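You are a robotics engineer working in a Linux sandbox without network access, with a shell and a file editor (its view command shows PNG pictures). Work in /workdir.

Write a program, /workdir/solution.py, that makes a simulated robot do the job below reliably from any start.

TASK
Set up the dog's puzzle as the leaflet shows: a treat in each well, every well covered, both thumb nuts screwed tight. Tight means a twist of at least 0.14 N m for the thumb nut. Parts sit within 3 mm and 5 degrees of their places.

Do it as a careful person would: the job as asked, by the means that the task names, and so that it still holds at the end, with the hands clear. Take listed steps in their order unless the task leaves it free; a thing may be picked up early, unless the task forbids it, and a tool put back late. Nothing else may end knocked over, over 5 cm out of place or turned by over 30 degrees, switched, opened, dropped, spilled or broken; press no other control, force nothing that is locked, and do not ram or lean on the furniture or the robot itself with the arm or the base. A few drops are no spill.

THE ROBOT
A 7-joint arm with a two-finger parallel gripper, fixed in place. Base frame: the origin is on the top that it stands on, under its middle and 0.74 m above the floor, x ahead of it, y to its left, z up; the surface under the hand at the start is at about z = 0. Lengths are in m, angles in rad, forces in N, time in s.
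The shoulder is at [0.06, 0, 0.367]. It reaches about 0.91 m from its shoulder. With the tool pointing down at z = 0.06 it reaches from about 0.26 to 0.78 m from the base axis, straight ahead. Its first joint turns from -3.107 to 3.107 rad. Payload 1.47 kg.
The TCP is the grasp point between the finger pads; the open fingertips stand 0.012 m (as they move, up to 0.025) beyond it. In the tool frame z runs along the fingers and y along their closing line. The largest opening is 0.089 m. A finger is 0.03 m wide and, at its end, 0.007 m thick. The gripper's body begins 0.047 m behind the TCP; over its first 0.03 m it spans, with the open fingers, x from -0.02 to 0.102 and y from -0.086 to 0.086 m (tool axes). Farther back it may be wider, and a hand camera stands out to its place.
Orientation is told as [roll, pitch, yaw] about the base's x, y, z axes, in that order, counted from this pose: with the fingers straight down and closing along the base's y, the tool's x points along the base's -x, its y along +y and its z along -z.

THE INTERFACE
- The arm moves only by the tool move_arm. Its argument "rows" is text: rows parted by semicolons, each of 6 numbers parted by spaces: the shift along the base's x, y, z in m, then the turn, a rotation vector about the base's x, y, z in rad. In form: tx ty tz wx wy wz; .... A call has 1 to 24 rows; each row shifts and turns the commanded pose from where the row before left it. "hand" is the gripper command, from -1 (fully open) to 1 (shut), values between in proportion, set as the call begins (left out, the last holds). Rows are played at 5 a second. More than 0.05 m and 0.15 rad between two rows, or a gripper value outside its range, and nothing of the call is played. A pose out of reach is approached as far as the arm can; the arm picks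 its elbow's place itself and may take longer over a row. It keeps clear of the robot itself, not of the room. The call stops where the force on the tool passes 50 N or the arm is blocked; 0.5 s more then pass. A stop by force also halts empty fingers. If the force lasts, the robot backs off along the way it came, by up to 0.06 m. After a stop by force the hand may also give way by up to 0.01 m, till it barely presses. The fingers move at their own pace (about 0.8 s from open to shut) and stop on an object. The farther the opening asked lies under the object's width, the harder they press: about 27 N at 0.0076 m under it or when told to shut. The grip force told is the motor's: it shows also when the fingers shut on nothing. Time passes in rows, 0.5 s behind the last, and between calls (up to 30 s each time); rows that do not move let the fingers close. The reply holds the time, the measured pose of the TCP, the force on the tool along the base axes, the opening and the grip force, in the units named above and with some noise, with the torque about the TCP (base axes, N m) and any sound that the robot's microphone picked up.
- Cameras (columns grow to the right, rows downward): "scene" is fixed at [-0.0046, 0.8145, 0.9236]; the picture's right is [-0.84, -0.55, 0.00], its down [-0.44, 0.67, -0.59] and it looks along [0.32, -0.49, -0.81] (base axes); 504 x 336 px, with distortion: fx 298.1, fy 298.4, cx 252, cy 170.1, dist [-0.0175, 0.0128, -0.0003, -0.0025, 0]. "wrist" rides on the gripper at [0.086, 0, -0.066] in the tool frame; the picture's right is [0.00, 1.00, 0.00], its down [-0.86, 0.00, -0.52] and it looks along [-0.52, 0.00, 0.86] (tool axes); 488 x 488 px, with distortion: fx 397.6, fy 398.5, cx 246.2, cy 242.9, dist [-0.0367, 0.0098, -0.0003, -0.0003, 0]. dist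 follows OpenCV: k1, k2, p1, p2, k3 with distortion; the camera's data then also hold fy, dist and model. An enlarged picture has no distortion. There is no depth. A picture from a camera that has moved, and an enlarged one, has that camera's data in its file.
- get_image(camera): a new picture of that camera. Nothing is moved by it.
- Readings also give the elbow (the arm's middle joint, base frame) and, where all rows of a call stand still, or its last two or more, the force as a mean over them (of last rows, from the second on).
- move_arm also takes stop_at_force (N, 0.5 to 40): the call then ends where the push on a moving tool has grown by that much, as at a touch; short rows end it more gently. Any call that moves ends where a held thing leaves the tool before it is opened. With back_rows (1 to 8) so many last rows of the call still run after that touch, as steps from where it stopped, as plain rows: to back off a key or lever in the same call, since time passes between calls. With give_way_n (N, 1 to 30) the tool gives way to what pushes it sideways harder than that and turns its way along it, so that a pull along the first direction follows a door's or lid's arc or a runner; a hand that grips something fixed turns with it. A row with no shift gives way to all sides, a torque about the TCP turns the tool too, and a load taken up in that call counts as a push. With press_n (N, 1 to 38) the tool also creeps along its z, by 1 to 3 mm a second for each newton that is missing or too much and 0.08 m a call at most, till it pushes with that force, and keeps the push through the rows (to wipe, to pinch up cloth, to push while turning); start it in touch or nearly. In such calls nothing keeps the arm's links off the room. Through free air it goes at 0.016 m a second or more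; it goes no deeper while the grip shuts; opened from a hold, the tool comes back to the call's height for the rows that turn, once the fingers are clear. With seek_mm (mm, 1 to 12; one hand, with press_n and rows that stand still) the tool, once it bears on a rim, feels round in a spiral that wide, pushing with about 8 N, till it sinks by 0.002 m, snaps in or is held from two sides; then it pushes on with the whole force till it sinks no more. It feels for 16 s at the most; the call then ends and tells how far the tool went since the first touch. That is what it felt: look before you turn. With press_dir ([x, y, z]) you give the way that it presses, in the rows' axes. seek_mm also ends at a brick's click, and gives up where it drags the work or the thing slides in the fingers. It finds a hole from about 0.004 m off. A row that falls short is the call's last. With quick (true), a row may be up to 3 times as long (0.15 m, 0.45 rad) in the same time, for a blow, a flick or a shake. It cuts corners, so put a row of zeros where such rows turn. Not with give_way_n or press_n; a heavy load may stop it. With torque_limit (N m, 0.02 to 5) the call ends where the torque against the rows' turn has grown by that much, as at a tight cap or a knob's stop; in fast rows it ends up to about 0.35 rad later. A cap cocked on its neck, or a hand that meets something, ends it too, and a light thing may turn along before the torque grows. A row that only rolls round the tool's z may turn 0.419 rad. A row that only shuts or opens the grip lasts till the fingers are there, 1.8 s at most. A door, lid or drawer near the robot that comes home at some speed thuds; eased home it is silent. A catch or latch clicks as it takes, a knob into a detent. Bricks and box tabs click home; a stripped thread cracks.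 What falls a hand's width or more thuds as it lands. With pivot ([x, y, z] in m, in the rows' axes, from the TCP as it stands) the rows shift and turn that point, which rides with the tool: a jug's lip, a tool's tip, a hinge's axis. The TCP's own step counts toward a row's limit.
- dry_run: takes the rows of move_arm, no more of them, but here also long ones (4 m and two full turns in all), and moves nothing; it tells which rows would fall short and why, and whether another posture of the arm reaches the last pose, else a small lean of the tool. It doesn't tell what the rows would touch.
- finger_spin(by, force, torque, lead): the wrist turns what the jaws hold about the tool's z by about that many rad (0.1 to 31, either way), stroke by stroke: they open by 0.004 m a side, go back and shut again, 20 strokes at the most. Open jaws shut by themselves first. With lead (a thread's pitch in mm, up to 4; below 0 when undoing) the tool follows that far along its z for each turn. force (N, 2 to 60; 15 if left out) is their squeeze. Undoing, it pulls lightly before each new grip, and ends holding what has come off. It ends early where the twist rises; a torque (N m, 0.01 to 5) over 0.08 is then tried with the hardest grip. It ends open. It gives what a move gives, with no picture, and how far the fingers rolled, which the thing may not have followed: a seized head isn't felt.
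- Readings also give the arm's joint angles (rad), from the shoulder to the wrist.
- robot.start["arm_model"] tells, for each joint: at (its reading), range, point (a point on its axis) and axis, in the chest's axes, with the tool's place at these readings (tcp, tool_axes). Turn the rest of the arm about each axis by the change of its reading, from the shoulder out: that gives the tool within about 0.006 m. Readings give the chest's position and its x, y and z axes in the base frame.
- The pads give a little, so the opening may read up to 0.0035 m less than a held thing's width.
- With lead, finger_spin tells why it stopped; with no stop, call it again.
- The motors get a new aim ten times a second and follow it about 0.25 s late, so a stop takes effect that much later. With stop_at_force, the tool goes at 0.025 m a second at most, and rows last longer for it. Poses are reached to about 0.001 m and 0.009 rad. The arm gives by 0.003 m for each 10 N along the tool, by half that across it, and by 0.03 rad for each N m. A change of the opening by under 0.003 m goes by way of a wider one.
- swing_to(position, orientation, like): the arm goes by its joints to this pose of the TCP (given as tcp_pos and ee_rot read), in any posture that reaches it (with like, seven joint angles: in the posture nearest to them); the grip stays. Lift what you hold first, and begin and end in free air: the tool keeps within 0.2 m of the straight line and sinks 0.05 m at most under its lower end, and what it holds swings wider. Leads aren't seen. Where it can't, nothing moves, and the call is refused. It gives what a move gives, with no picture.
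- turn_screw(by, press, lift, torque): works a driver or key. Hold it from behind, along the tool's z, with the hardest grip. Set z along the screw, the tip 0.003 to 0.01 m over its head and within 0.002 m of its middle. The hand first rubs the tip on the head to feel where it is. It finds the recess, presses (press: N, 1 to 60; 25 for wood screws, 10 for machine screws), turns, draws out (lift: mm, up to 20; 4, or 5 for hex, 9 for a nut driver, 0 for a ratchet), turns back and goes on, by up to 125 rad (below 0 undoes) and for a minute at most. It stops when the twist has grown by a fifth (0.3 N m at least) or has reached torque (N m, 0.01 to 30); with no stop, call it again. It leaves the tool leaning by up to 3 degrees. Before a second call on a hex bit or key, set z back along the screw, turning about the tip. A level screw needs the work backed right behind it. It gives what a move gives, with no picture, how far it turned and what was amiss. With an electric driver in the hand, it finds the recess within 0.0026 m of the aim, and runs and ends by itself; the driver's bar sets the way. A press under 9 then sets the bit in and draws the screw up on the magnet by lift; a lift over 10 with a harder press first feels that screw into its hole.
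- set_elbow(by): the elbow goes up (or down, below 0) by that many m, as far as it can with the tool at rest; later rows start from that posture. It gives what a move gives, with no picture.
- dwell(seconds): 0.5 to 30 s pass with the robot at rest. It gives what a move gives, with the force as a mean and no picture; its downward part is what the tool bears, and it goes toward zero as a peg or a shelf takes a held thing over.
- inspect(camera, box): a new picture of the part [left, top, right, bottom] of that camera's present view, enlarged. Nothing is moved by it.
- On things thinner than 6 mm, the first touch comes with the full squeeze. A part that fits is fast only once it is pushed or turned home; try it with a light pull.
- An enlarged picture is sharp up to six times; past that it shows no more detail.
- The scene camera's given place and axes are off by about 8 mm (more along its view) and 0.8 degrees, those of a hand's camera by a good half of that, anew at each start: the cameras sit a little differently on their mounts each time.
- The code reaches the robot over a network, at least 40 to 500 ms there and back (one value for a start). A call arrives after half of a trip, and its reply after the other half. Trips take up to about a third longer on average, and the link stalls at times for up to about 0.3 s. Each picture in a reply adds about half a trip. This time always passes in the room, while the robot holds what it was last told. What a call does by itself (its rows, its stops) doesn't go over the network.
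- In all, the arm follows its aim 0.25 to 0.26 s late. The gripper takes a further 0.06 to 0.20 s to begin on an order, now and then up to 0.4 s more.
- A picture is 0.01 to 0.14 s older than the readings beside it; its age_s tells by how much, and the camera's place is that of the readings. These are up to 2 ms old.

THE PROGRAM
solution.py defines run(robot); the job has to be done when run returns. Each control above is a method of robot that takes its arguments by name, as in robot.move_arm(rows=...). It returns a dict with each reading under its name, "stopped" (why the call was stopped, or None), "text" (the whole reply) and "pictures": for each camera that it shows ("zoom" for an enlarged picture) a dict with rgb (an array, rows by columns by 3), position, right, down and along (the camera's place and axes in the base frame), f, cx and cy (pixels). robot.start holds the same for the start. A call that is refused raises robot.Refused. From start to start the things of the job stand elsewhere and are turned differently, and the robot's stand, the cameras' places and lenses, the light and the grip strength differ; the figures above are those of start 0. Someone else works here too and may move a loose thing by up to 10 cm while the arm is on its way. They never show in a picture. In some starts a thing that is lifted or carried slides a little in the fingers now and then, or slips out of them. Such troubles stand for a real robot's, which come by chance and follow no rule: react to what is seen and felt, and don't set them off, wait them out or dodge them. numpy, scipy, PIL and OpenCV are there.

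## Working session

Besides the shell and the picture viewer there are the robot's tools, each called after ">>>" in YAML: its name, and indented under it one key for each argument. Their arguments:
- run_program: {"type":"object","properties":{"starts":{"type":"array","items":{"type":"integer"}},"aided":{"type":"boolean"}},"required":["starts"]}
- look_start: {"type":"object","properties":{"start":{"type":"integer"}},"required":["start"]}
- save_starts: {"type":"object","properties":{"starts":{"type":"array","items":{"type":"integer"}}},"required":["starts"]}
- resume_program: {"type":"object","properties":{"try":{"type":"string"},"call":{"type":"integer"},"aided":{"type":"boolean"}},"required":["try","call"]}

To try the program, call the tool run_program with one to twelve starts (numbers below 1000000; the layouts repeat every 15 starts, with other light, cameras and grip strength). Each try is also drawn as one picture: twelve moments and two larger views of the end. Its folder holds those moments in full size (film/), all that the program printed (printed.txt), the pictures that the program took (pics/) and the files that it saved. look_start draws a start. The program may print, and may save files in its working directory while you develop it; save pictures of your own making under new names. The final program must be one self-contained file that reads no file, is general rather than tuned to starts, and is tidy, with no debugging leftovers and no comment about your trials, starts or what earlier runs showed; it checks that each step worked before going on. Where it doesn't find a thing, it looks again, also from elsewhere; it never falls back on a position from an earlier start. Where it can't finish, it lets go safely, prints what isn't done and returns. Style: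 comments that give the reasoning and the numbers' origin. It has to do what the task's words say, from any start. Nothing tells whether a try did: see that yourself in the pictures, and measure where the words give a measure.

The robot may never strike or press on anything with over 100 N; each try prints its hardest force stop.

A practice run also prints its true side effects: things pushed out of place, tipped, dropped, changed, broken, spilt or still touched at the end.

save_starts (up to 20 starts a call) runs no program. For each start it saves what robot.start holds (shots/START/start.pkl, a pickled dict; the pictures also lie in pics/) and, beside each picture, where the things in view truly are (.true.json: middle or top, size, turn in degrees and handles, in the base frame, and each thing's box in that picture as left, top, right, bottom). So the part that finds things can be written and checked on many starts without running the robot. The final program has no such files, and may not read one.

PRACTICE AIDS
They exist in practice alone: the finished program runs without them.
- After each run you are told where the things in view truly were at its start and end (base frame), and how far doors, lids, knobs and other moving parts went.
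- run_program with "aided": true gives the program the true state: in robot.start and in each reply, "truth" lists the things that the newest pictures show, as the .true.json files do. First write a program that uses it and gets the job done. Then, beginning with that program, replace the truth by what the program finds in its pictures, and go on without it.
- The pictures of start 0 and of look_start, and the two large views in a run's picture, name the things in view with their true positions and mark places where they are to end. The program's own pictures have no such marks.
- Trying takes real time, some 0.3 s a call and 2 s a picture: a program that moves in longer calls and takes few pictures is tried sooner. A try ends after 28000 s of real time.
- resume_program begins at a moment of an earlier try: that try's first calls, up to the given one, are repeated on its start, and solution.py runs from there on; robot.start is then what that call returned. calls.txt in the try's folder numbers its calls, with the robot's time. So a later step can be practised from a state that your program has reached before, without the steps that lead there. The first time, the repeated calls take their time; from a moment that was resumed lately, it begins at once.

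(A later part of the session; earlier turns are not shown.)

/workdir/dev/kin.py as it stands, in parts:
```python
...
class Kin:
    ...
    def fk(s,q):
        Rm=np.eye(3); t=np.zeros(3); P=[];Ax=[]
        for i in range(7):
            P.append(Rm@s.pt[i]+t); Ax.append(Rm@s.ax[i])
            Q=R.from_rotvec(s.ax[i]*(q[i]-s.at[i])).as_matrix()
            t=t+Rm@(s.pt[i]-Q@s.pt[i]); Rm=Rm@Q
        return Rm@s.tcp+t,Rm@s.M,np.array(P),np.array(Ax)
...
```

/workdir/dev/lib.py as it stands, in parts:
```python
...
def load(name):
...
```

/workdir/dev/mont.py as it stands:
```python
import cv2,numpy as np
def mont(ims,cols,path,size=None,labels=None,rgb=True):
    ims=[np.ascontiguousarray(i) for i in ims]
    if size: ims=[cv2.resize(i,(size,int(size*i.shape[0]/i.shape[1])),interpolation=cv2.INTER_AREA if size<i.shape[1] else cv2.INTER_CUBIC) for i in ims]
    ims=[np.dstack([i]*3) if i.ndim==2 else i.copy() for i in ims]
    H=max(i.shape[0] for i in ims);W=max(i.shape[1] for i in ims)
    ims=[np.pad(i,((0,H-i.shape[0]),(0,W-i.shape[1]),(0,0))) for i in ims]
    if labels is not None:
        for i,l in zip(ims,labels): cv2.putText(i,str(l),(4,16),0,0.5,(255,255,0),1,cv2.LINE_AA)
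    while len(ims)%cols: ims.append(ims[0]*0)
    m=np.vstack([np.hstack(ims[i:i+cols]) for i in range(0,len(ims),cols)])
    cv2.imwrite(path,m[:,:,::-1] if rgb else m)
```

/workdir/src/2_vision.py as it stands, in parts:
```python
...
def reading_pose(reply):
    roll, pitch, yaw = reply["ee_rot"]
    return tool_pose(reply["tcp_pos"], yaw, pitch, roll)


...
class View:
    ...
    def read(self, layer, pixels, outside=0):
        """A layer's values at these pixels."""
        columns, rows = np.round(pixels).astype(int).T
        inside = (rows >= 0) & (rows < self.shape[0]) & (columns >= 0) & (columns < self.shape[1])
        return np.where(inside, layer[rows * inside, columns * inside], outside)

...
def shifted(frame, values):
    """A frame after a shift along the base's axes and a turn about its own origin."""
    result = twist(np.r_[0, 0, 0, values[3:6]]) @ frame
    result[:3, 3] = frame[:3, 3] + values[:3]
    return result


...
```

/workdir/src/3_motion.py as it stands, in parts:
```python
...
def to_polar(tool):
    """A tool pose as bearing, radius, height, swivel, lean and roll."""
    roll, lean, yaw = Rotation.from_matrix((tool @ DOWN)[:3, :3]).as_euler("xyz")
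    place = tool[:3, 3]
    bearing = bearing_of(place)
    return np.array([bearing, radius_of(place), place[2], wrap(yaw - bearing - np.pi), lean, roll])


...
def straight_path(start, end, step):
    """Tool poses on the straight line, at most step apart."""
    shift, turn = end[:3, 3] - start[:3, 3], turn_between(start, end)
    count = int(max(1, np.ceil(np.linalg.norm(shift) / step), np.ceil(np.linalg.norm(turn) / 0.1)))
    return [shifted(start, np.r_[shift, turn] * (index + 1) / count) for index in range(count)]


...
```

```bash
cd /workdir; cat dev/hooks.py dev/lib.py dev/show.py dev/kin.py dev/t_reach.py dev/sub.py; ls runs
```

```text
# ---- dev hooks
import pickle as _pk, time as _tm, traceback as _tb
_LOG=[]
_real_run=run
class _Spy:
    def __init__(s,rb): s._rb=rb; s.start=rb.start; s.Refused=rb.Refused; s.last=rb.start
    def __getattr__(s,n):
        f=getattr(s._rb,n)
        def g(**k):
            r=f(**k)
            import sys
            st=[]; fr=sys._getframe(1)
            while fr and len(st)<5: st.append(fr.f_code.co_name); fr=fr.f_back
            if 'tcp_pos' in r: s.last=r
            _LOG.append(dict(n=len(_LOG)+1,call=n,args=k,stack=st,reply=r,gap=s.last['finger_gap']))
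            return r
        return g
def run(robot):
    np.set_printoptions(precision=1,suppress=True,linewidth=160)
    try: _real_run(_Spy(robot))
    except Exception: print(_tb.format_exc()[-900:])
    finally: _pk.dump(dict(start=robot.start,log=_LOG,notes=_NOTES),open('log.pkl','wb'))
_NOTES=[]
def _plain(a):
    if isinstance(a,(list,tuple)): return [_plain(x) for x in a]
    if isinstance(a,Fit): return dict(share=round(float(a.share),2),misfit=round(float(a.misfit),2),values=a.values.copy())
    if isinstance(a,np.ndarray): return a.copy()
    if isinstance(a,(Thing,Slot,Kind,Exception)): return str(getattr(a,'name',None) or getattr(getattr(a,'kind',None),'name',None) or a)
    return a
def note(*a):
    _NOTES.append([len(_LOG)]+_plain(a))
    if a[0] in ('setback',): print(len(_LOG),*_plain(a))
import sys,pickle,glob
sys.path.insert(0,'dev')
from mont import mont
def note(*a): pass
for f in sorted(glob.glob('src/*.py')): exec(open(f).read())
np.set_printoptions(precision=1,suppress=True,linewidth=200)
def load(name):
    L=pickle.load(open(glob.glob(f'runs/{name}*')[0]+'/log.pkl','rb'))
    cam=Camera(L['start']); V={}
    last=L['start']
    for e in L['log']:
        if 'tcp_pos' in e['reply']: last=e['reply']
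        if e['call'] in('get_image','inspect'): V[e['n']]=View(list(e['reply']['pictures'].values())[0],cam,reading_pose(last),e['gap']); V[e['n']].truth=e['reply'].get('truth')
    cam.balance(list(V.values())[:5])
    for v in V.values(): v.develop()
    for n in L['notes']:
        if n[1]=='calibration': cam.mount=cam.mount@twist(n[2]['values'][:6])
    return L,cam,V
def overlay(view,items,scale=3,box=None):
    im=cv2.resize(np.clip(view.rgb*view.camera.gains*1.3,0,255).astype(np.uint8),None,fx=scale,fy=scale,interpolation=cv2.INTER_CUBIC)
    for px,col in items:
        for p in px: cv2.circle(im,tuple(np.round((p+0.5)*scale-0.5).astype(int)),1,col,-1)
    if box: im=im[box[1]*scale:box[3]*scale,box[0]*scale:box[2]*scale]
    return im
def part_px(view,kind,frame):
    T=inverse(view.pose)@frame; p,_=outline(view,kind.solids,T); return view.pixels(moved(T,p))
def finger_px(view):
    T=inverse(view.pose)@view.tool; p,_=outline(view,finger_solids(view.gap),T); return view.pixels(moved(T,p))
"""show.py RUN [from to] [-p] : notes of a run; -p montage of pictures"""
import sys,pickle,glob
sys.path.insert(0,'dev')
from mont import mont
exec(open('src/1_geometry.py').read()); exec(open('src/2_vision.py').read())
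np.set_printoptions(precision=1,suppress=True,linewidth=200)
args=[a for a in sys.argv[1:] if not a.startswith('-')]; opts=[a for a in sys.argv[1:] if a.startswith('-')]
run=glob.glob(f'runs/{args[0]}*')[0]
L=pickle.load(open(run+'/log.pkl','rb'))
a,b=(int(args[1]),int(args[2])) if len(args)>2 else (0,9999)
only=[o[3:].split(',') for o in opts if o.startswith('-k=')]
def fmt(x,held=False):
    if isinstance(x,np.ndarray) and x.shape==(4,4):
        r=np.degrees(Rotation.from_matrix((DOWN@x if held else x)[:3,:3]).as_euler('xyz'))
        return f'{1000*x[:3,3]}{r}'
    if isinstance(x,np.ndarray): return str(1000*x)
    if isinstance(x,dict): return f"s{x['share']}/m{x['misfit']}"+(f" d{1000*x['values']}" if '-v' in opts else '')
    if isinstance(x,list): return '['+' '.join(fmt(y) for y in x)+']'
    if isinstance(x,float): return f'{x:.4g}'
    return str(x)[:70]
if '-q' not in opts:
  for n in L['notes']:
    if a<=n[0]<=b and (not only or n[1] in only[0]): print(n[0],*[fmt(x,n[1]=='held') for x in n[1:]])
if '-c' in opts:
    for e in L['log']:
        if a<=e['n']<=b:
            r=e['reply']; k={k:(v if k!='rows' else v.count(';')+1) for k,v in e['args'].items()}
            print(e['n'],e['call'],e['stack'][1:4],k,1000*np.array(r['tcp_pos']) if 'tcp_pos' in r else r['text'][:60],r.get('wrist_force',''),r.get('finger_gap',''),(r.get('stopped') or '')[:80])
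if '-p' in opts:
    P=[(e['n'],list(e['reply']['pictures'].values())[0]['rgb']) for e in L['log'] if e['call'] in('get_image','inspect') and a<=e['n']<=b]
    cols=4 if len(P)>6 else min(3,len(P))
    mont([p[1] for p in P],cols,'my/show.png',size=380 if cols==4 else 488,labels=[p[0] for p in P])
import numpy as np, pickle
from scipy.spatial.transform import Rotation as R
class Kin:
    def __init__(s,start):
        m=start['arm_model']; s.at=np.array(m['at']); s.rng=np.array(m['range'])
        C=np.array(start['chest axes']).T; c=np.array(start['chest position'])
        s.pt=np.array(m['point'])@C.T+c; s.ax=np.array(m['axis'])@C.T; s.ax/=np.linalg.norm(s.ax,axis=1)[:,None]
        s.tcp=C@np.array(m['tcp'])+c; s.M=C@np.array(m['tool_axes']).T
    def fk(s,q):
        Rm=np.eye(3); t=np.zeros(3); P=[];Ax=[]
        for i in range(7):
            P.append(Rm@s.pt[i]+t); Ax.append(Rm@s.ax[i])
            Q=R.from_rotvec(s.ax[i]*(q[i]-s.at[i])).as_matrix()
            t=t+Rm@(s.pt[i]-Q@s.pt[i]); Rm=Rm@Q
        return Rm@s.tcp+t,Rm@s.M,np.array(P),np.array(Ax)
if __name__=='__main__':
    np.set_printoptions(precision=4,suppress=True)
    for i in (0,1,9):
        k=Kin(pickle.load(open(f'shots/{i}/start.pkl','rb')))
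        for o in k.fk(np.zeros(7)): print(o)
    for i in range(15): print(pickle.load(open(f'shots/{i}/start.pkl','rb'))['joint angles'],{k:v for k,v in pickle.load(open(f'shots/{i}/start.pkl','rb'))['pictures']['wrist'].items() if k in('f','fy','cx','cy','dist')})
exec(open('/workdir/dev/lib.py').read())
import re
np.set_printoptions(precision=2,suppress=True,linewidth=200)
ok=[];bad=[]
for name in sys.argv[1:]:
  for path in glob.glob(f'runs/{name}*/log.pkl'):
    L=pickle.load(open(path,'rb')); last=L['start']
    for e in L['log']:
        r=e['reply']
        if 'tcp_pos' in r: last=r
        if e['call']=='dry_run':
            T=reading_pose(last); P=[]
            for row in e['args']['rows'].split(';'):
                T=shifted(T,np.array(row.split(),float)); P.append(T)
            m=re.match(r'would fall short: row ([\d, ]+) \(row \d+: ([^;)]*)',r['text'])
            first=int(m[1].split(',')[0])-1 if m else len(P)
            ok+=[(np.linalg.norm(wrist_of(T)-SHOULDER),*to_polar(T)) for T in P[:first]]
            if m: bad.append((m[2],round(np.linalg.norm(wrist_of(P[first])-SHOULDER),3),to_polar(P[first]),r['text'].split(m[2])[1][:40],last['joint angles'][4:]))
ok=np.array(ok); print(ok[np.argsort(-ok[:,0])[:8]])
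seen=set()
for b in sorted(bad,key=lambda b:b[:2]):
    if b[:2] not in seen: print(*b); seen.add(b[:2])
def sub(p,*pairs):
    s=open(p).read()
    for a,b in zip(pairs[::2],pairs[1::2]):
        assert a in s,(p,a)
        s=s.replace(a,b)
    open(p,'w').write(s)
def between(p,a,b,new):
    s=open(p).read(); i=s.index(a); j=s.index(b,i+1) if b else len(s)
    open(p,'w').write(s[:i]+new+s[j:])
002_start1
003_start1
004_start1
005_start1
006_start8
007_start8
008_start1
010_start4
011_start0
011_start10
011_start11
011_start12
011_start2
011_start5
011_start6
011_start9
012_start0
012_start11
012_start12
012_start5
012_start6
013_start0
014_start0
015_start0
016_start0
017_start0
018_start0
019_start0
020_start0
021_start11
```

View /workdir/start0/pics/000_scene.png

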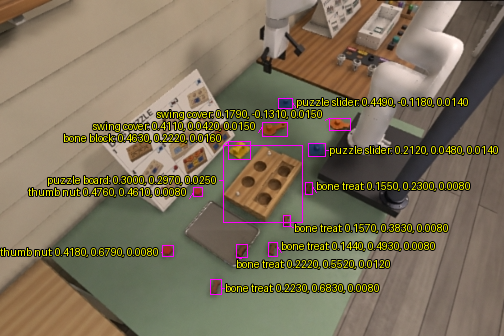

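```bash
cd /workdir && cat > dev/post.py <<'EOF'
exec(open('/workdir/dev/lib.py').read())
np.set_printoptions(precision=2,suppress=True,linewidth=200)
L=pickle.load(open(glob.glob(f'runs/{sys.argv[1]}*')[0]+'/log.pkl','rb'))
a,b=(int(sys.argv[2]),int(sys.argv[3])) if len(sys.argv)>3 else (0,9999)
prev=None
for e in L['log']:
    r=e['reply']
    if 'joint angles' in r and a<=e['n']<=b:
        q=np.array(r['joint angles'])
        if prev is None or np.abs(q-prev).max()>0.25:
            print(e['n'],e['call'][:6],to_polar(reading_pose(r)),q,round(r['elbow'][2],3)); prev=q
EOF
python3 dev/post.py 021; python3 dev/post.py 020 | head -70
```

```text
1 move_a [ 0.99  0.4   0.46  0.63 -0.   -0.  ] [ 0.67 -0.27  0.27  1.93  0.07  1.48 -0.7 ] 0.662
2 move_a [ 0.99  0.4   0.46 -0.   -0.    0.  ] [ 0.58 -0.28  0.34  1.93  0.09  1.48 -0.08] 0.661
4 move_a [1.5  0.39 0.5  0.   0.58 0.  ] [ 0.95 -0.81  0.37  2.38  0.46  0.98 -0.36] 0.606
7 move_a [0.75 0.39 0.5  0.   0.58 0.01] [ 0.48 -0.75  0.19  2.39  0.22  0.92 -0.17] 0.614
10 move_a [-0.    0.39  0.5   0.    0.58 -0.  ] [ 0.02 -0.73 -0.02  2.4  -0.01  0.89  0.01] 0.619
13 move_a [-0.75  0.39  0.5   0.    0.58 -0.  ] [-0.45 -0.75 -0.21  2.39 -0.25  0.92  0.19] 0.618
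16 move_a [-1.5   0.39  0.5   0.    0.58 -0.  ] [-0.92 -0.81 -0.39  2.38 -0.48  0.99  0.38] 0.605
19 move_a [ 0.05  0.45  0.41 -0.    0.56 -0.  ] [ 0.1  -0.48 -0.05  2.47 -0.04  0.59  0.03] 0.652
20 move_a [ 0.73  0.48  0.37 -0.    0.54  0.  ] [ 0.52 -0.33  0.21  2.46  0.13  0.47 -0.09] 0.661
23 move_a [ 0.72  0.51  0.23 -1.78  0.3   0.  ] [ 0.28  0.38  0.61  1.9  -0.56  1.11  2.23] 0.625
26 move_a [ 0.71  0.53  0.14 -0.87 -0.    0.  ] [ 0.04  0.61  0.72  1.98 -0.57  0.77  1.25] 0.585
29 move_a [0.74 0.44 0.18 0.   0.8  0.01] [-0.28  0.11  0.98  2.54 -3.    0.26  2.91] 0.654
32 move_a [0.75 0.52 0.14 0.89 0.1  0.  ] [ 0.85  0.87 -0.27  1.34 -2.78 -0.93  1.97] 0.519
35 move_a [ 0.68  0.52  0.19  1.86  0.5  -0.  ] [ 0.49  1.19 -0.07  0.71 -2.64 -1.51  0.96] 0.428
60 move_a [0.56 0.72 0.16 0.55 0.75 0.  ] [ 0.43  1.38 -0.42  0.49 -2.   -0.91  1.93] 0.375
71 move_a [ 0.61  0.77  0.08 -0.3   0.45  0.  ] [ 0.49  1.16  0.22  1.12 -0.63  0.51  0.72] 0.437
79 move_a [ 0.27  0.39  0.09 -0.27  0.45 -0.  ] [ 1.33  0.74 -1.15  2.71 -0.91 -0.61  1.38] 0.569
87 move_a [ 0.27  0.39  0.17 -0.28  0.35 -0.  ] [ 1.08 -0.11 -0.93  2.75 -0.9   0.18  1.02] 0.664
90 move_a [0.27 0.4  0.08 0.94 0.   0.  ] [ 0.92  0.39 -0.57  2.48  0.58  0.38 -1.37] 0.622
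97 move_a [ 0.73  0.45  0.12 -1.07  0.    0.  ] [ 1.6   0.49 -0.84  2.28  0.65  0.62  0.61] 0.606
108 move_a [ 0.24  0.67  0.18 -1.07  0.35  0.  ] [ 0.98  1.03 -0.95  1.44  0.59  0.88  0.86] 0.49
111 move_a [ 0.23  0.67  0.08 -0.36 -0.    0.  ] [ 0.58  1.13 -0.59  1.16  0.63  1.03  0.07] 0.452
1 move_a [-0.05  0.4   0.46  2.04 -0.   -0.  ] [ 1.1  -0.47 -0.88  1.91 -0.36  1.55 -1.71] 0.644
2 move_a [-0.05  0.4   0.46 -0.    0.    0.  ] [ 0.68 -0.33 -0.59  1.93 -0.18  1.49  0.17] 0.657
4 move_a [-1.5   0.39  0.5   0.    0.58  0.  ] [-0.35 -1.06 -0.63  2.32 -0.92  1.31  0.71] 0.545
7 move_a [-0.75  0.39  0.5   0.    0.58  0.  ] [ 0.13 -0.92 -0.54  2.35 -0.72  1.13  0.56] 0.581
10 move_a [ 0.    0.39  0.5  -0.    0.58 -0.  ] [ 0.61 -0.82 -0.4   2.37 -0.5   1.    0.39] 0.602
13 move_a [0.75 0.39 0.5  0.   0.58 0.  ] [ 1.06 -0.75 -0.21  2.39 -0.26  0.93  0.2 ] 0.616
16 move_a [ 1.5   0.39  0.5  -0.    0.58  0.  ] [ 1.52 -0.73 -0.01  2.4  -0.02  0.9   0.02] 0.621
19 move_a [ 0.88  0.34  0.37  0.    0.55 -0.  ] [ 1.06 -0.92 -0.18  2.83 -0.25  0.68  0.18] 0.586
22 move_a [ 0.86  0.38  0.23 -1.78  0.3   0.  ] [ 0.41 -0.1   0.58  2.42 -0.28  0.92  2.09] 0.667
25 move_a [ 0.85  0.4   0.14 -0.87 -0.   -0.  ] [ 0.34  0.15  0.49  2.52 -0.14  0.49  0.97] 0.649
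28 move_a [ 1.07  0.35  0.18 -1.19  0.8  -0.  ] [ 0.74  0.    0.73  2.66 -1.14  0.92  2.52] 0.658
31 move_a [0.89 0.39 0.14 0.88 0.1  0.  ] [-0.67  0.94  1.45  2.49 -1.23  0.91 -0.09] 0.533
35 move_a [0.8  0.39 0.19 1.88 0.5  0.  ] [-0.81  1.32  1.57  2.25 -0.88  1.28 -1.37] 0.442
38 move_a [ 0.48  0.46  0.17  1.52  0.35 -0.  ] [-0.98  1.2   1.47  2.18 -1.01  1.07 -0.98] 0.469
41 move_a [ 0.5   0.46  0.08  0.98  0.   -0.  ] [-0.66  1.03  1.19  2.16 -1.27  0.99 -0.17] 0.501
48 move_a [ 0.98  0.36  0.12  0.6   0.   -0.  ] [-0.55  0.89  1.41  2.55 -1.25  0.94  0.26] 0.544
58 move_a [ 0.15  0.36  0.17  0.61  0.35 -0.  ] [-1.8   0.98  1.61  2.73 -1.33  0.7   0.13] 0.53
76 move_a [0.83 0.62 0.17 0.69 0.35 0.  ] [-0.26  1.19  1.31  1.79 -1.2   0.9  -0.11] 0.465
79 move_a [ 0.84  0.62  0.07  0.74 -0.    0.  ] [ 0.1   1.28  1.1   1.46 -1.2   1.17 -0.16] 0.432
86 move_a [ 0.96  0.49  0.11  0.11 -0.    0.  ] [-0.14  1.    1.21  2.07 -1.17  1.03  0.64] 0.509
92 finger [ 0.96  0.49  0.07  2.88  0.   -0.01] [ 1.42  0.59 -0.43  2.13  0.47  0.52  3.07] 0.583
94 finger [ 0.96  0.49  0.07 -1.99 -0.    0.01] [ 1.12  0.55 -0.15  2.14  0.18  0.47  1.85] 0.592
99 move_a [ 1.09  0.76  0.17 -0.51  0.35  0.  ] [ 1.1   1.    0.04  1.06 -0.3   0.8   0.72] 0.478
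102 move_a [ 1.09  0.76  0.07 -0.04  0.3  -0.  ] [ 0.96  1.2   0.22  1.01 -0.32  0.66  0.2 ] 0.427
109 move_a [ 1.64  0.36  0.12 -0.07  0.3  -0.01] [ 1.66  0.09 -0.23  2.8  -1.   -0.08  0.88] 0.655
110 move_a [ 1.65  0.36  0.08 -0.07  0.3  -0.  ] [ 2.3   0.42 -0.85  2.75 -1.03 -0.38  1.02] 0.623
112 move_a [ 1.64  0.36  0.04 -0.07  0.35 -0.  ] [ 2.37  0.72 -0.83  2.75 -0.75 -0.67  0.92] 0.568
117 move_a [ 1.65  0.35  0.17 -0.07  0.35  0.  ] [ 2.47 -0.3  -1.05  2.85 -1.15  0.22  0.92] 0.654
120 move_a [ 1.65  0.36  0.07 -0.07  0.    0.  ] [ 1.99  0.29 -0.27  2.63  0.31  0.24 -0.15] 0.633
127 move_a [ 0.6   0.34  0.11 -0.06  0.   -0.  ] [ 1.53  0.14 -0.87  2.7   0.33  0.36 -0.18] 0.652
129 move_a [ 0.6   0.34  0.08 -0.06  0.   -0.  ] [ 1.36  0.28 -0.64  2.67  0.62  0.3  -0.39] 0.638
133 finger [ 0.6   0.34  0.07  2.72 -0.01  0.  ] [ 1.4   0.34 -0.65  2.65  0.77  0.29  3.  ] 0.631
135 finger [ 0.6   0.34  0.07 -2.19  0.   -0.01] [ 1.02  0.27 -0.34  2.68  0.39  0.2   1.91] 0.64
137 move_a [ 0.6   0.34  0.12 -2.19  0.   -0.02] [ 1.17  0.08 -0.54  2.72  0.09  0.35  2.13] 0.655
```

```bash
cd /workdir && cat > dev/t_pinv.py <<'EOF'
exec(open('/workdir/dev/lib.py').read())
from kin import Kin
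np.set_printoptions(precision=2,suppress=True,linewidth=200)
def track(K,q,path,k=0.0,lam=0.02,rest=None):
    q=q.copy()
    for T in path:
        for it in range(6):
            p,M,P,A=K.fk(q)
            e=np.r_[T[:3,3]-p,Rotation.from_matrix(T[:3,:3]@M.T).as_rotvec()]
            J=np.vstack([np.cross(A,p-P).T,A.T])
            Jp=J.T@np.linalg.inv(J@J.T+lam**2*np.eye(6))
            dq=Jp@e
            if k: dq+=k*(np.eye(7)-np.linalg.pinv(J)@J)@(rest-q)
            q+=dq
    return q
if __name__=='__main__':
  for name in sys.argv[1:]:
    L=pickle.load(open(glob.glob(f'runs/{name}*')[0]+'/log.pkl','rb')); K=Kin(L['start']); last=L['start']
    for e in L['log']:
        r=e['reply']
        if e['call']=='move_arm' and not r['stopped']:
            T=reading_pose(last); P=[]
            for row in e['args']['rows'].split(';'):
                U=shifted(T,np.array(row.split(),float)); P+=straight_path(T,U,0.01); T=U
            q0=np.array(last['joint angles']); q1=np.array(r['joint angles'])
            if np.abs(q1-q0).max()>0.5:
                print(e['n'],q1,track(K,q0,P)-q1)
        if 'tcp_pos' in r: last=r
EOF
python3 dev/t_pinv.py 021 020 | head -60
```

```text
1 [ 0.67 -0.27  0.27  1.93  0.07  1.48 -0.7 ] [ 0.01 -0.   -0.01  0.   -0.   -0.    0.  ]
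2 [ 0.58 -0.28  0.34  1.93  0.09  1.48 -0.08] [ 0.  0. -0. -0. -0. -0. -0.]
4 [ 0.95 -0.81  0.37  2.38  0.46  0.98 -0.36] [ 0.    0.01 -0.   -0.01 -0.    0.01  0.01]
19 [ 0.1  -0.48 -0.05  2.47 -0.04  0.59  0.03] [-0.    0.    0.    0.    0.   -0.01 -0.01]
23 [ 0.28  0.38  0.61  1.9  -0.56  1.11  2.23] [-0.01  0.01  0.   -0.01  0.    0.    0.01]
26 [ 0.04  0.61  0.72  1.98 -0.57  0.77  1.25] [-0.02  0.01  0.02  0.   -0.03  0.    0.02]
29 [-0.28  0.11  0.98  2.54 -3.    0.26  2.91] [ 0.12 -0.01 -0.12 -0.   -0.03 -0.    0.05]
32 [ 0.85  0.87 -0.27  1.34 -2.78 -0.93  1.97] [-0.39  0.02  0.71 -0.   -0.69  0.    0.48]
35 [ 0.49  1.19 -0.07  0.71 -2.64 -1.51  0.96] [-0.04  0.01  0.15 -0.03 -0.14  0.01  0.06]
60 [ 0.43  1.38 -0.42  0.49 -2.   -0.91  1.93] [-0.01 -0.02  0.08  0.02 -0.08  0.02  0.01]
71 [ 0.49  1.16  0.22  1.12 -0.63  0.51  0.72] [ 0.02 -0.   -0.03  0.    0.04 -0.02 -0.01]
79 [ 1.33  0.74 -1.15  2.71 -0.91 -0.61  1.38] [-0.01 -0.04  0.02  0.01  0.03  0.03 -0.04]
87 [ 1.08 -0.11 -0.93  2.75 -0.9   0.18  1.02] [ 0.08 -0.02 -0.09 -0.01 -0.06  0.02  0.05]
90 [ 0.92  0.39 -0.57  2.48  0.58  0.38 -1.37] [ 0.07  0.02 -0.06 -0.01  0.07  0.03 -0.05]
97 [ 1.6   0.49 -0.84  2.28  0.65  0.62  0.61] [ 0.    0.    0.    0.    0.01 -0.01 -0.01]
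108 [ 0.98  1.03 -0.95  1.44  0.59  0.88  0.86] [ 0.01  0.01 -0.01  0.01  0.02 -0.01 -0.  ]
111 [ 0.58  1.13 -0.59  1.16  0.63  1.03  0.07] [-0.   -0.01  0.01  0.   -0.01 -0.   -0.  ]
1 [ 1.1  -0.47 -0.88  1.91 -0.36  1.55 -1.71] [ 0.01 -0.01 -0.01  0.   -0.01  0.    0.01]
2 [ 0.68 -0.33 -0.59  1.93 -0.18  1.49  0.17] [ 0.02  0.   -0.02 -0.01  0.    0.01 -0.  ]
4 [-0.35 -1.06 -0.63  2.32 -0.92  1.31  0.71] [-0.  0.  0.  0. -0. -0.  0.]
22 [ 0.41 -0.1   0.58  2.42 -0.28  0.92  2.09] [ 0.03  0.   -0.03  0.   -0.01 -0.    0.01]
25 [ 0.34  0.15  0.49  2.52 -0.14  0.49  0.97] [ 0.  0. -0. -0. -0.  0. -0.]
28 [ 0.74  0.    0.73  2.66 -1.14  0.92  2.52] [-0.01 -0.01  0.01  0.    0.01 -0.01 -0.  ]
31 [-0.67  0.94  1.45  2.49 -1.23  0.91 -0.09] [ 0.06 -0.33 -0.09  0.03  0.27 -0.27 -0.16]
35 [-0.81  1.32  1.57  2.25 -0.88  1.28 -1.37] [ 0.    0.01  0.   -0.    0.    0.01  0.  ]
41 [-0.66  1.03  1.19  2.16 -1.27  0.99 -0.17] [ 0.   -0.02 -0.01  0.    0.01 -0.02 -0.  ]
58 [-1.8   0.98  1.61  2.73 -1.33  0.7   0.13] [-0.01 -0.    0.    0.    0.    0.   -0.01]
76 [-0.26  1.19  1.31  1.79 -1.2   0.9  -0.11] [-0.  0.  0. -0.  0.  0.  0.]
86 [-0.14  1.    1.21  2.07 -1.17  1.03  0.64] [ 0.   -0.01 -0.01  0.    0.01 -0.01 -0.  ]
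99 [ 1.1   1.    0.04  1.06 -0.3   0.8   0.72] [ 0.    0.   -0.   -0.    0.01  0.   -0.  ]
102 [ 0.96  1.2   0.22  1.01 -0.32  0.66  0.2 ] [-0.   -0.01  0.    0.02 -0.01 -0.01  0.  ]
109 [ 1.66  0.09 -0.23  2.8  -1.   -0.08  0.88] [-0.08 -0.    0.09  0.    0.04  0.01 -0.04]
110 [ 2.3   0.42 -0.85  2.75 -1.03 -0.38  1.02] [ 0.03  0.02 -0.04 -0.01 -0.06 -0.02  0.06]
117 [ 2.47 -0.3  -1.05  2.85 -1.15  0.22  0.92] [ 0.19 -0.15 -0.19 -0.02 -0.16  0.15  0.11]
120 [ 1.99  0.29 -0.27  2.63  0.31  0.24 -0.15] [ 1.93 -0.69 -2.14 -0.05 -1.14  0.12  0.83]
127 [ 1.53  0.14 -0.87  2.7   0.33  0.36 -0.18] [-0.05 -0.01  0.04  0.   -0.02 -0.01  0.01]
```

```bash
cd /workdir && for r in 013 014 015 016 017 018 019 020 021; do echo == $r; python3 dev/show.py $r -k=fitted,held,lowered,slid,closed,spin | cut -c1-150 | tail -24; done; ls runs/021_start11 runs/021_start11/film | head -40; cat runs/021_start11/printed.txt | head -30
```

```text
== 013
== 014
== 015
41 closed 0.023 0.021 27.1 [-0.2 -0.5 -0.7]
45 held treat [-2.2  0.4 29.4][  0.3   0.1 173. ] s0.49/m1.22
58 closed 0.02 0.021 26.8 [-0.5 0.8 0.1]
62 held treat [-3.3  0.6 28.9][  -0.2    0.7 -179.9] s0.94/m0.49
75 closed 0.0202 0.021 26.2 [0.5 0.2 0.8]
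79 held treat [-3.   0.6 27.5][  0.1   0.3 179.9] s0.96/m0.47
== 016
45 closed 0.02 0.021 26.7 [-0.2 0 0]
49 held treat [ 0.2  0.  31.6][  0.1   0.2 178.2] s0.59/m1.14
51 held treat [-0.4 -0.1 31.6][  0.1   0.5 179.5] s0.72/m0.88
65 closed 0.02 0.021 26.9 [-0.2 0.1 0.2]
69 held treat [-0.8  0.1 31.7][ -0.1   0.6 179.4] s0.51/m1.14
71 held treat [-1.1 -0.1 31.7][ -0.1   1.9 179.8] s0.82/m0.67
88 closed 0.0364 0.0378 26.8 [-0.8 1 0.7]
93 held treat [ 3.5 -0.1 31.6][ -9.5   0.1 -89.9] s0.54/m1.13
108 closed 0.0198 0.021 26.9 [0.7 0.8 0.2]
113 held treat [ 0.   0.  32.8][ 0.1  0.2 -0.6] s0.7/m0.95
115 held treat [-0.2 -0.1 32.8][ 0.1 -0.1 -0.1] s0.75/m0.85
129 closed 0.02 0.021 26.9 [0.3 0.5 0.4]
133 held treat [ 2.6  0.2 32.1][ -0.1  -1.7 178.1] s0.52/m1.19
135 held treat [ 2.6  0.2 32.1][ -0.1  -2.  179.8] s0.74/m0.87
149 closed 0.0199 0.021 27 [0.6 0.4 0.2]
154 held treat [-0.7 -0.1 33. ][  0.1   0.3 179.8] s0.64/m0.98
156 held treat [-1.  -0.2 32.9][  0.1  -0.1 179.8] s0.64/m1.03
171 closed 0.0239 0.02395 26.6 [0.5 -0.1 -0.8]
== 017
47 closed 0.0229 0.02395 26.6 [-0.3 0.6 0.2]
52 held slider [ 9.3 -0.6 37.5][-16.7   4.4 -75.8] s0.88/m0.5
65 closed 0.0229 0.02395 26.5 [0.5 -0.5 0]
70 held slider [ 0.8 -0.1 37.3][ 2.9  0.7 74.9] s0.85/m0.5
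72 held slider [ 0.8 -0.3 37.3][ 2.6  0.6 74.7] s0.82/m0.58
74 lowered [0.1 0.2 9.7] [0 0.5 0.2] stopped in row 6: the force on the tool changed by as much as was aske
78 held slider [ 0.8 -0.2 37.4][ 3.4  0.8 74.8] s0.85/m0.58
80 held slider [ 0.8 -0.4 37.4][ 2.6  0.6 74.7] s0.85/m0.57
82 lowered [0.4 0.4 1.9] [1.4 0.3 1] stopped in row 14: the force on the tool changed by as much as was ask
83 slid [-0.9 -0.5 -1.3] [-0.1 -1 -3.3] None
95 closed 0.0225 0.024 25.9 [0.2 0.2 0.1]
100 held slider [ 1.  -0.2 37.9][   0.3    0.5 -134.9] s0.99/m0.43
102 held slider [ 1.  -0.3 37.8][   0.1    0.3 -135.2] s0.97/m0.29
104 lowered [0.1 0.5 0.4] [-0.6 0.2 -0.3] stopped in row 16: the force on the tool changed by as much as was ask
105 slid [ 0.5  0.3 -0. ] [0.2 -0.5 0.8] None
== 018
== 019
45 closed 0.026 0.0252 26.7 [-0.3 0 0.1]
49 held bone block [-0.2  0.  39.3][ -0.1   0.5 179.7] s0.75/m0.8
51 held bone block [-0.4  0.2 39.3][ -0.1   1.5 180. ] s0.89/m0.44
53 lowered [ 0.2 -0.3  2.8] [0.4 -0.5 -0.6] stopped in row 13: the force on the tool changed by as much as was ask
57 held bone block [-0.5  0.1 39.7][ -0.2   0.8 180. ] s0.78/m0.66
59 held bone block [-0.4  0.2 39.6][  -0.2    1.  -180. ] s0.88/m0.51
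61 lowered [-0.1 -0.1  2.3] [1.3 -0.3 0.1] stopped in row 13: the force on the tool changed by as much as was ask
65 held bone block [-0.5 -0.1 39.9][ -0.2   0.5 179.7] s0.91/m0.58
67 held bone block [-0.6  0.1 39.7][ -0.2   1.5 180. ] s0.87/m0.54
69 lowered [-0.1  0.   2.6] [-0.2 -0.3 0.3] stopped in row 13: the force on the tool changed by as much as was ask
== 020
45 closed 0.0256 0.0252 26.9 [-0.1 -0.5 0]
49 held bone block [-0.4 -0.1 39.4][ -0.2  -0.1 179.6] s0.97/m0.35
51 held bone block [-0.3 -0.1 39.1][ -0.2   0.  179.6] s0.94/m0.41
53 lowered [0.4 0.  0.6] [0.4 0.5 0.4] stopped in row 16: the force on the tool changed by as much as was ask
83 closed 0.0302 0.03 26.9 [-0.5 -0.3 -0.1]
87 held thumb nut [-0.2 -0.2 27.6][-0.4  0.2 89.8] s0.96/m0.3
89 held thumb nut [-0.1 -0.2 27.6][-0.4  0.2 89.8] s0.98/m0.29
91 lowered [-0.   0.1  8.3] [-0.6 -0.5 -0.2] stopped in row 6: the force on the tool changed by as much as was aske
106 closed 0.0288 0.02994 27.3 [-0.8 0.1 -0.7]
111 held thumb nut [-7.  -0.1 30.7][-17.8   9.8 118.2] s0.98/m0.69
124 closed 0.029 0.03 26.9 [0.1 0.2 0.7]
128 held thumb nut [-0.4 -0.1 28.1][ 0.  -0.2 89.8] s1.0/m0.23
130 held thumb nut [-0.5 -0.2 28.1][-0.4 -0.2 89.8] s0.96/m0.36
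132 lowered [-0.8 -0.1  8.4] [-0.3 -0.2 -0.8] stopped in row 7: the force on the tool changed by as much as was aske
== 021
76 closed 0.0236 0.024 27.6 [0.9 -0.1 -0.6]
81 held swing cover [-13.5  -0.   37.3][   0.1   24.8 -179.9] s1.0/m0.23
94 closed 0.0232 0.02399 28.4 [-0.3 -0.2 -0.5]
99 held swing cover [-0.4 -0.  34.6][ -0.4   0.1 110.9] s0.92/m0.56
101 held swing cover [-0.2 -0.1 34.4][ -0.2  -0.1 110.9] s0.93/m0.51
103 lowered [-0.3  0.4  0.2] [0.3 0.1 1.4] stopped in row 24: the force on the tool changed by as much as was ask
106 fitted left swing cover [-0.1 -0.4  0. ][-0. -0. -0.] s0.99/m0.4
115 closed 0.0236 0.024 27.9 [-0.3 -0.9 0]
runs/021_start11:
calls.txt
film
film.png
log.pkl
pics
printed.txt
solution.py

runs/021_start11/film:
00_0s.png
01_12s.png
02_37s.png
03_48s.png
04_62s.png
05_77s.png
06_96s.png
07_113s.png
08_126s.png
09_143s.png
10_172s.png
11_185s.png
118 setback stopped in row 1: the held thing left the tool; the commanded pose is now the measured one
74, in do
    self.fill(slot)
    ~~~~~~~~~^^^^^^
  File "solution.py", line 1561, in fill
    {TREAT: self.fit_treat, SLIDER: self.fit_slider, BLOCK: self.fit_block,
    ~~~~~~~~~~~~~~~~~~~~~~~~~~~~~~~~~~~~~~~~~~~~~~~~~~~~~~~~~~~~~~~~~~~~~~~
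     COVER: self.fit_cover, NUT: self.fit_nut}[slot.kind](slot)
     ~~~~~~~~~~~~~~~~~~~~~~~~~~~~~~~~~~~~~~~~~~~~~~~~~~~~^^^^^^
  File "solution.py", line 1513, in fit_cover
    _, tool = self.bring(slot, height)
              ~~~~~~~~~~^^^^^^^^^^^^^^
  File "solution.py", line 1462, in bring
    if arm.travel(raised(tools[0], height + 0.03), scene.obstacles(), scene.hand(), tools):
       ~~~~~~~~~~^^^^^^^^^^^^^^^^^^^^^^^^^^^^^^^^^^^^^^^^^^^^^^^^^^^^^^^^^^^^^^^^^^^^^^^^^
  File "solution.py", line 940, in travel
    raise Setback(stopped)
<run_path>.Setback: stopped in row 1: the held thing left the tool; the commanded pose is now the measured one
Traceback (most recent call last):
  File "/workdir/dev/show.py", line 9, in <module>
    L=pickle.load(open(run+'/log.pkl','rb'))
EOFError: Ran out of input
```

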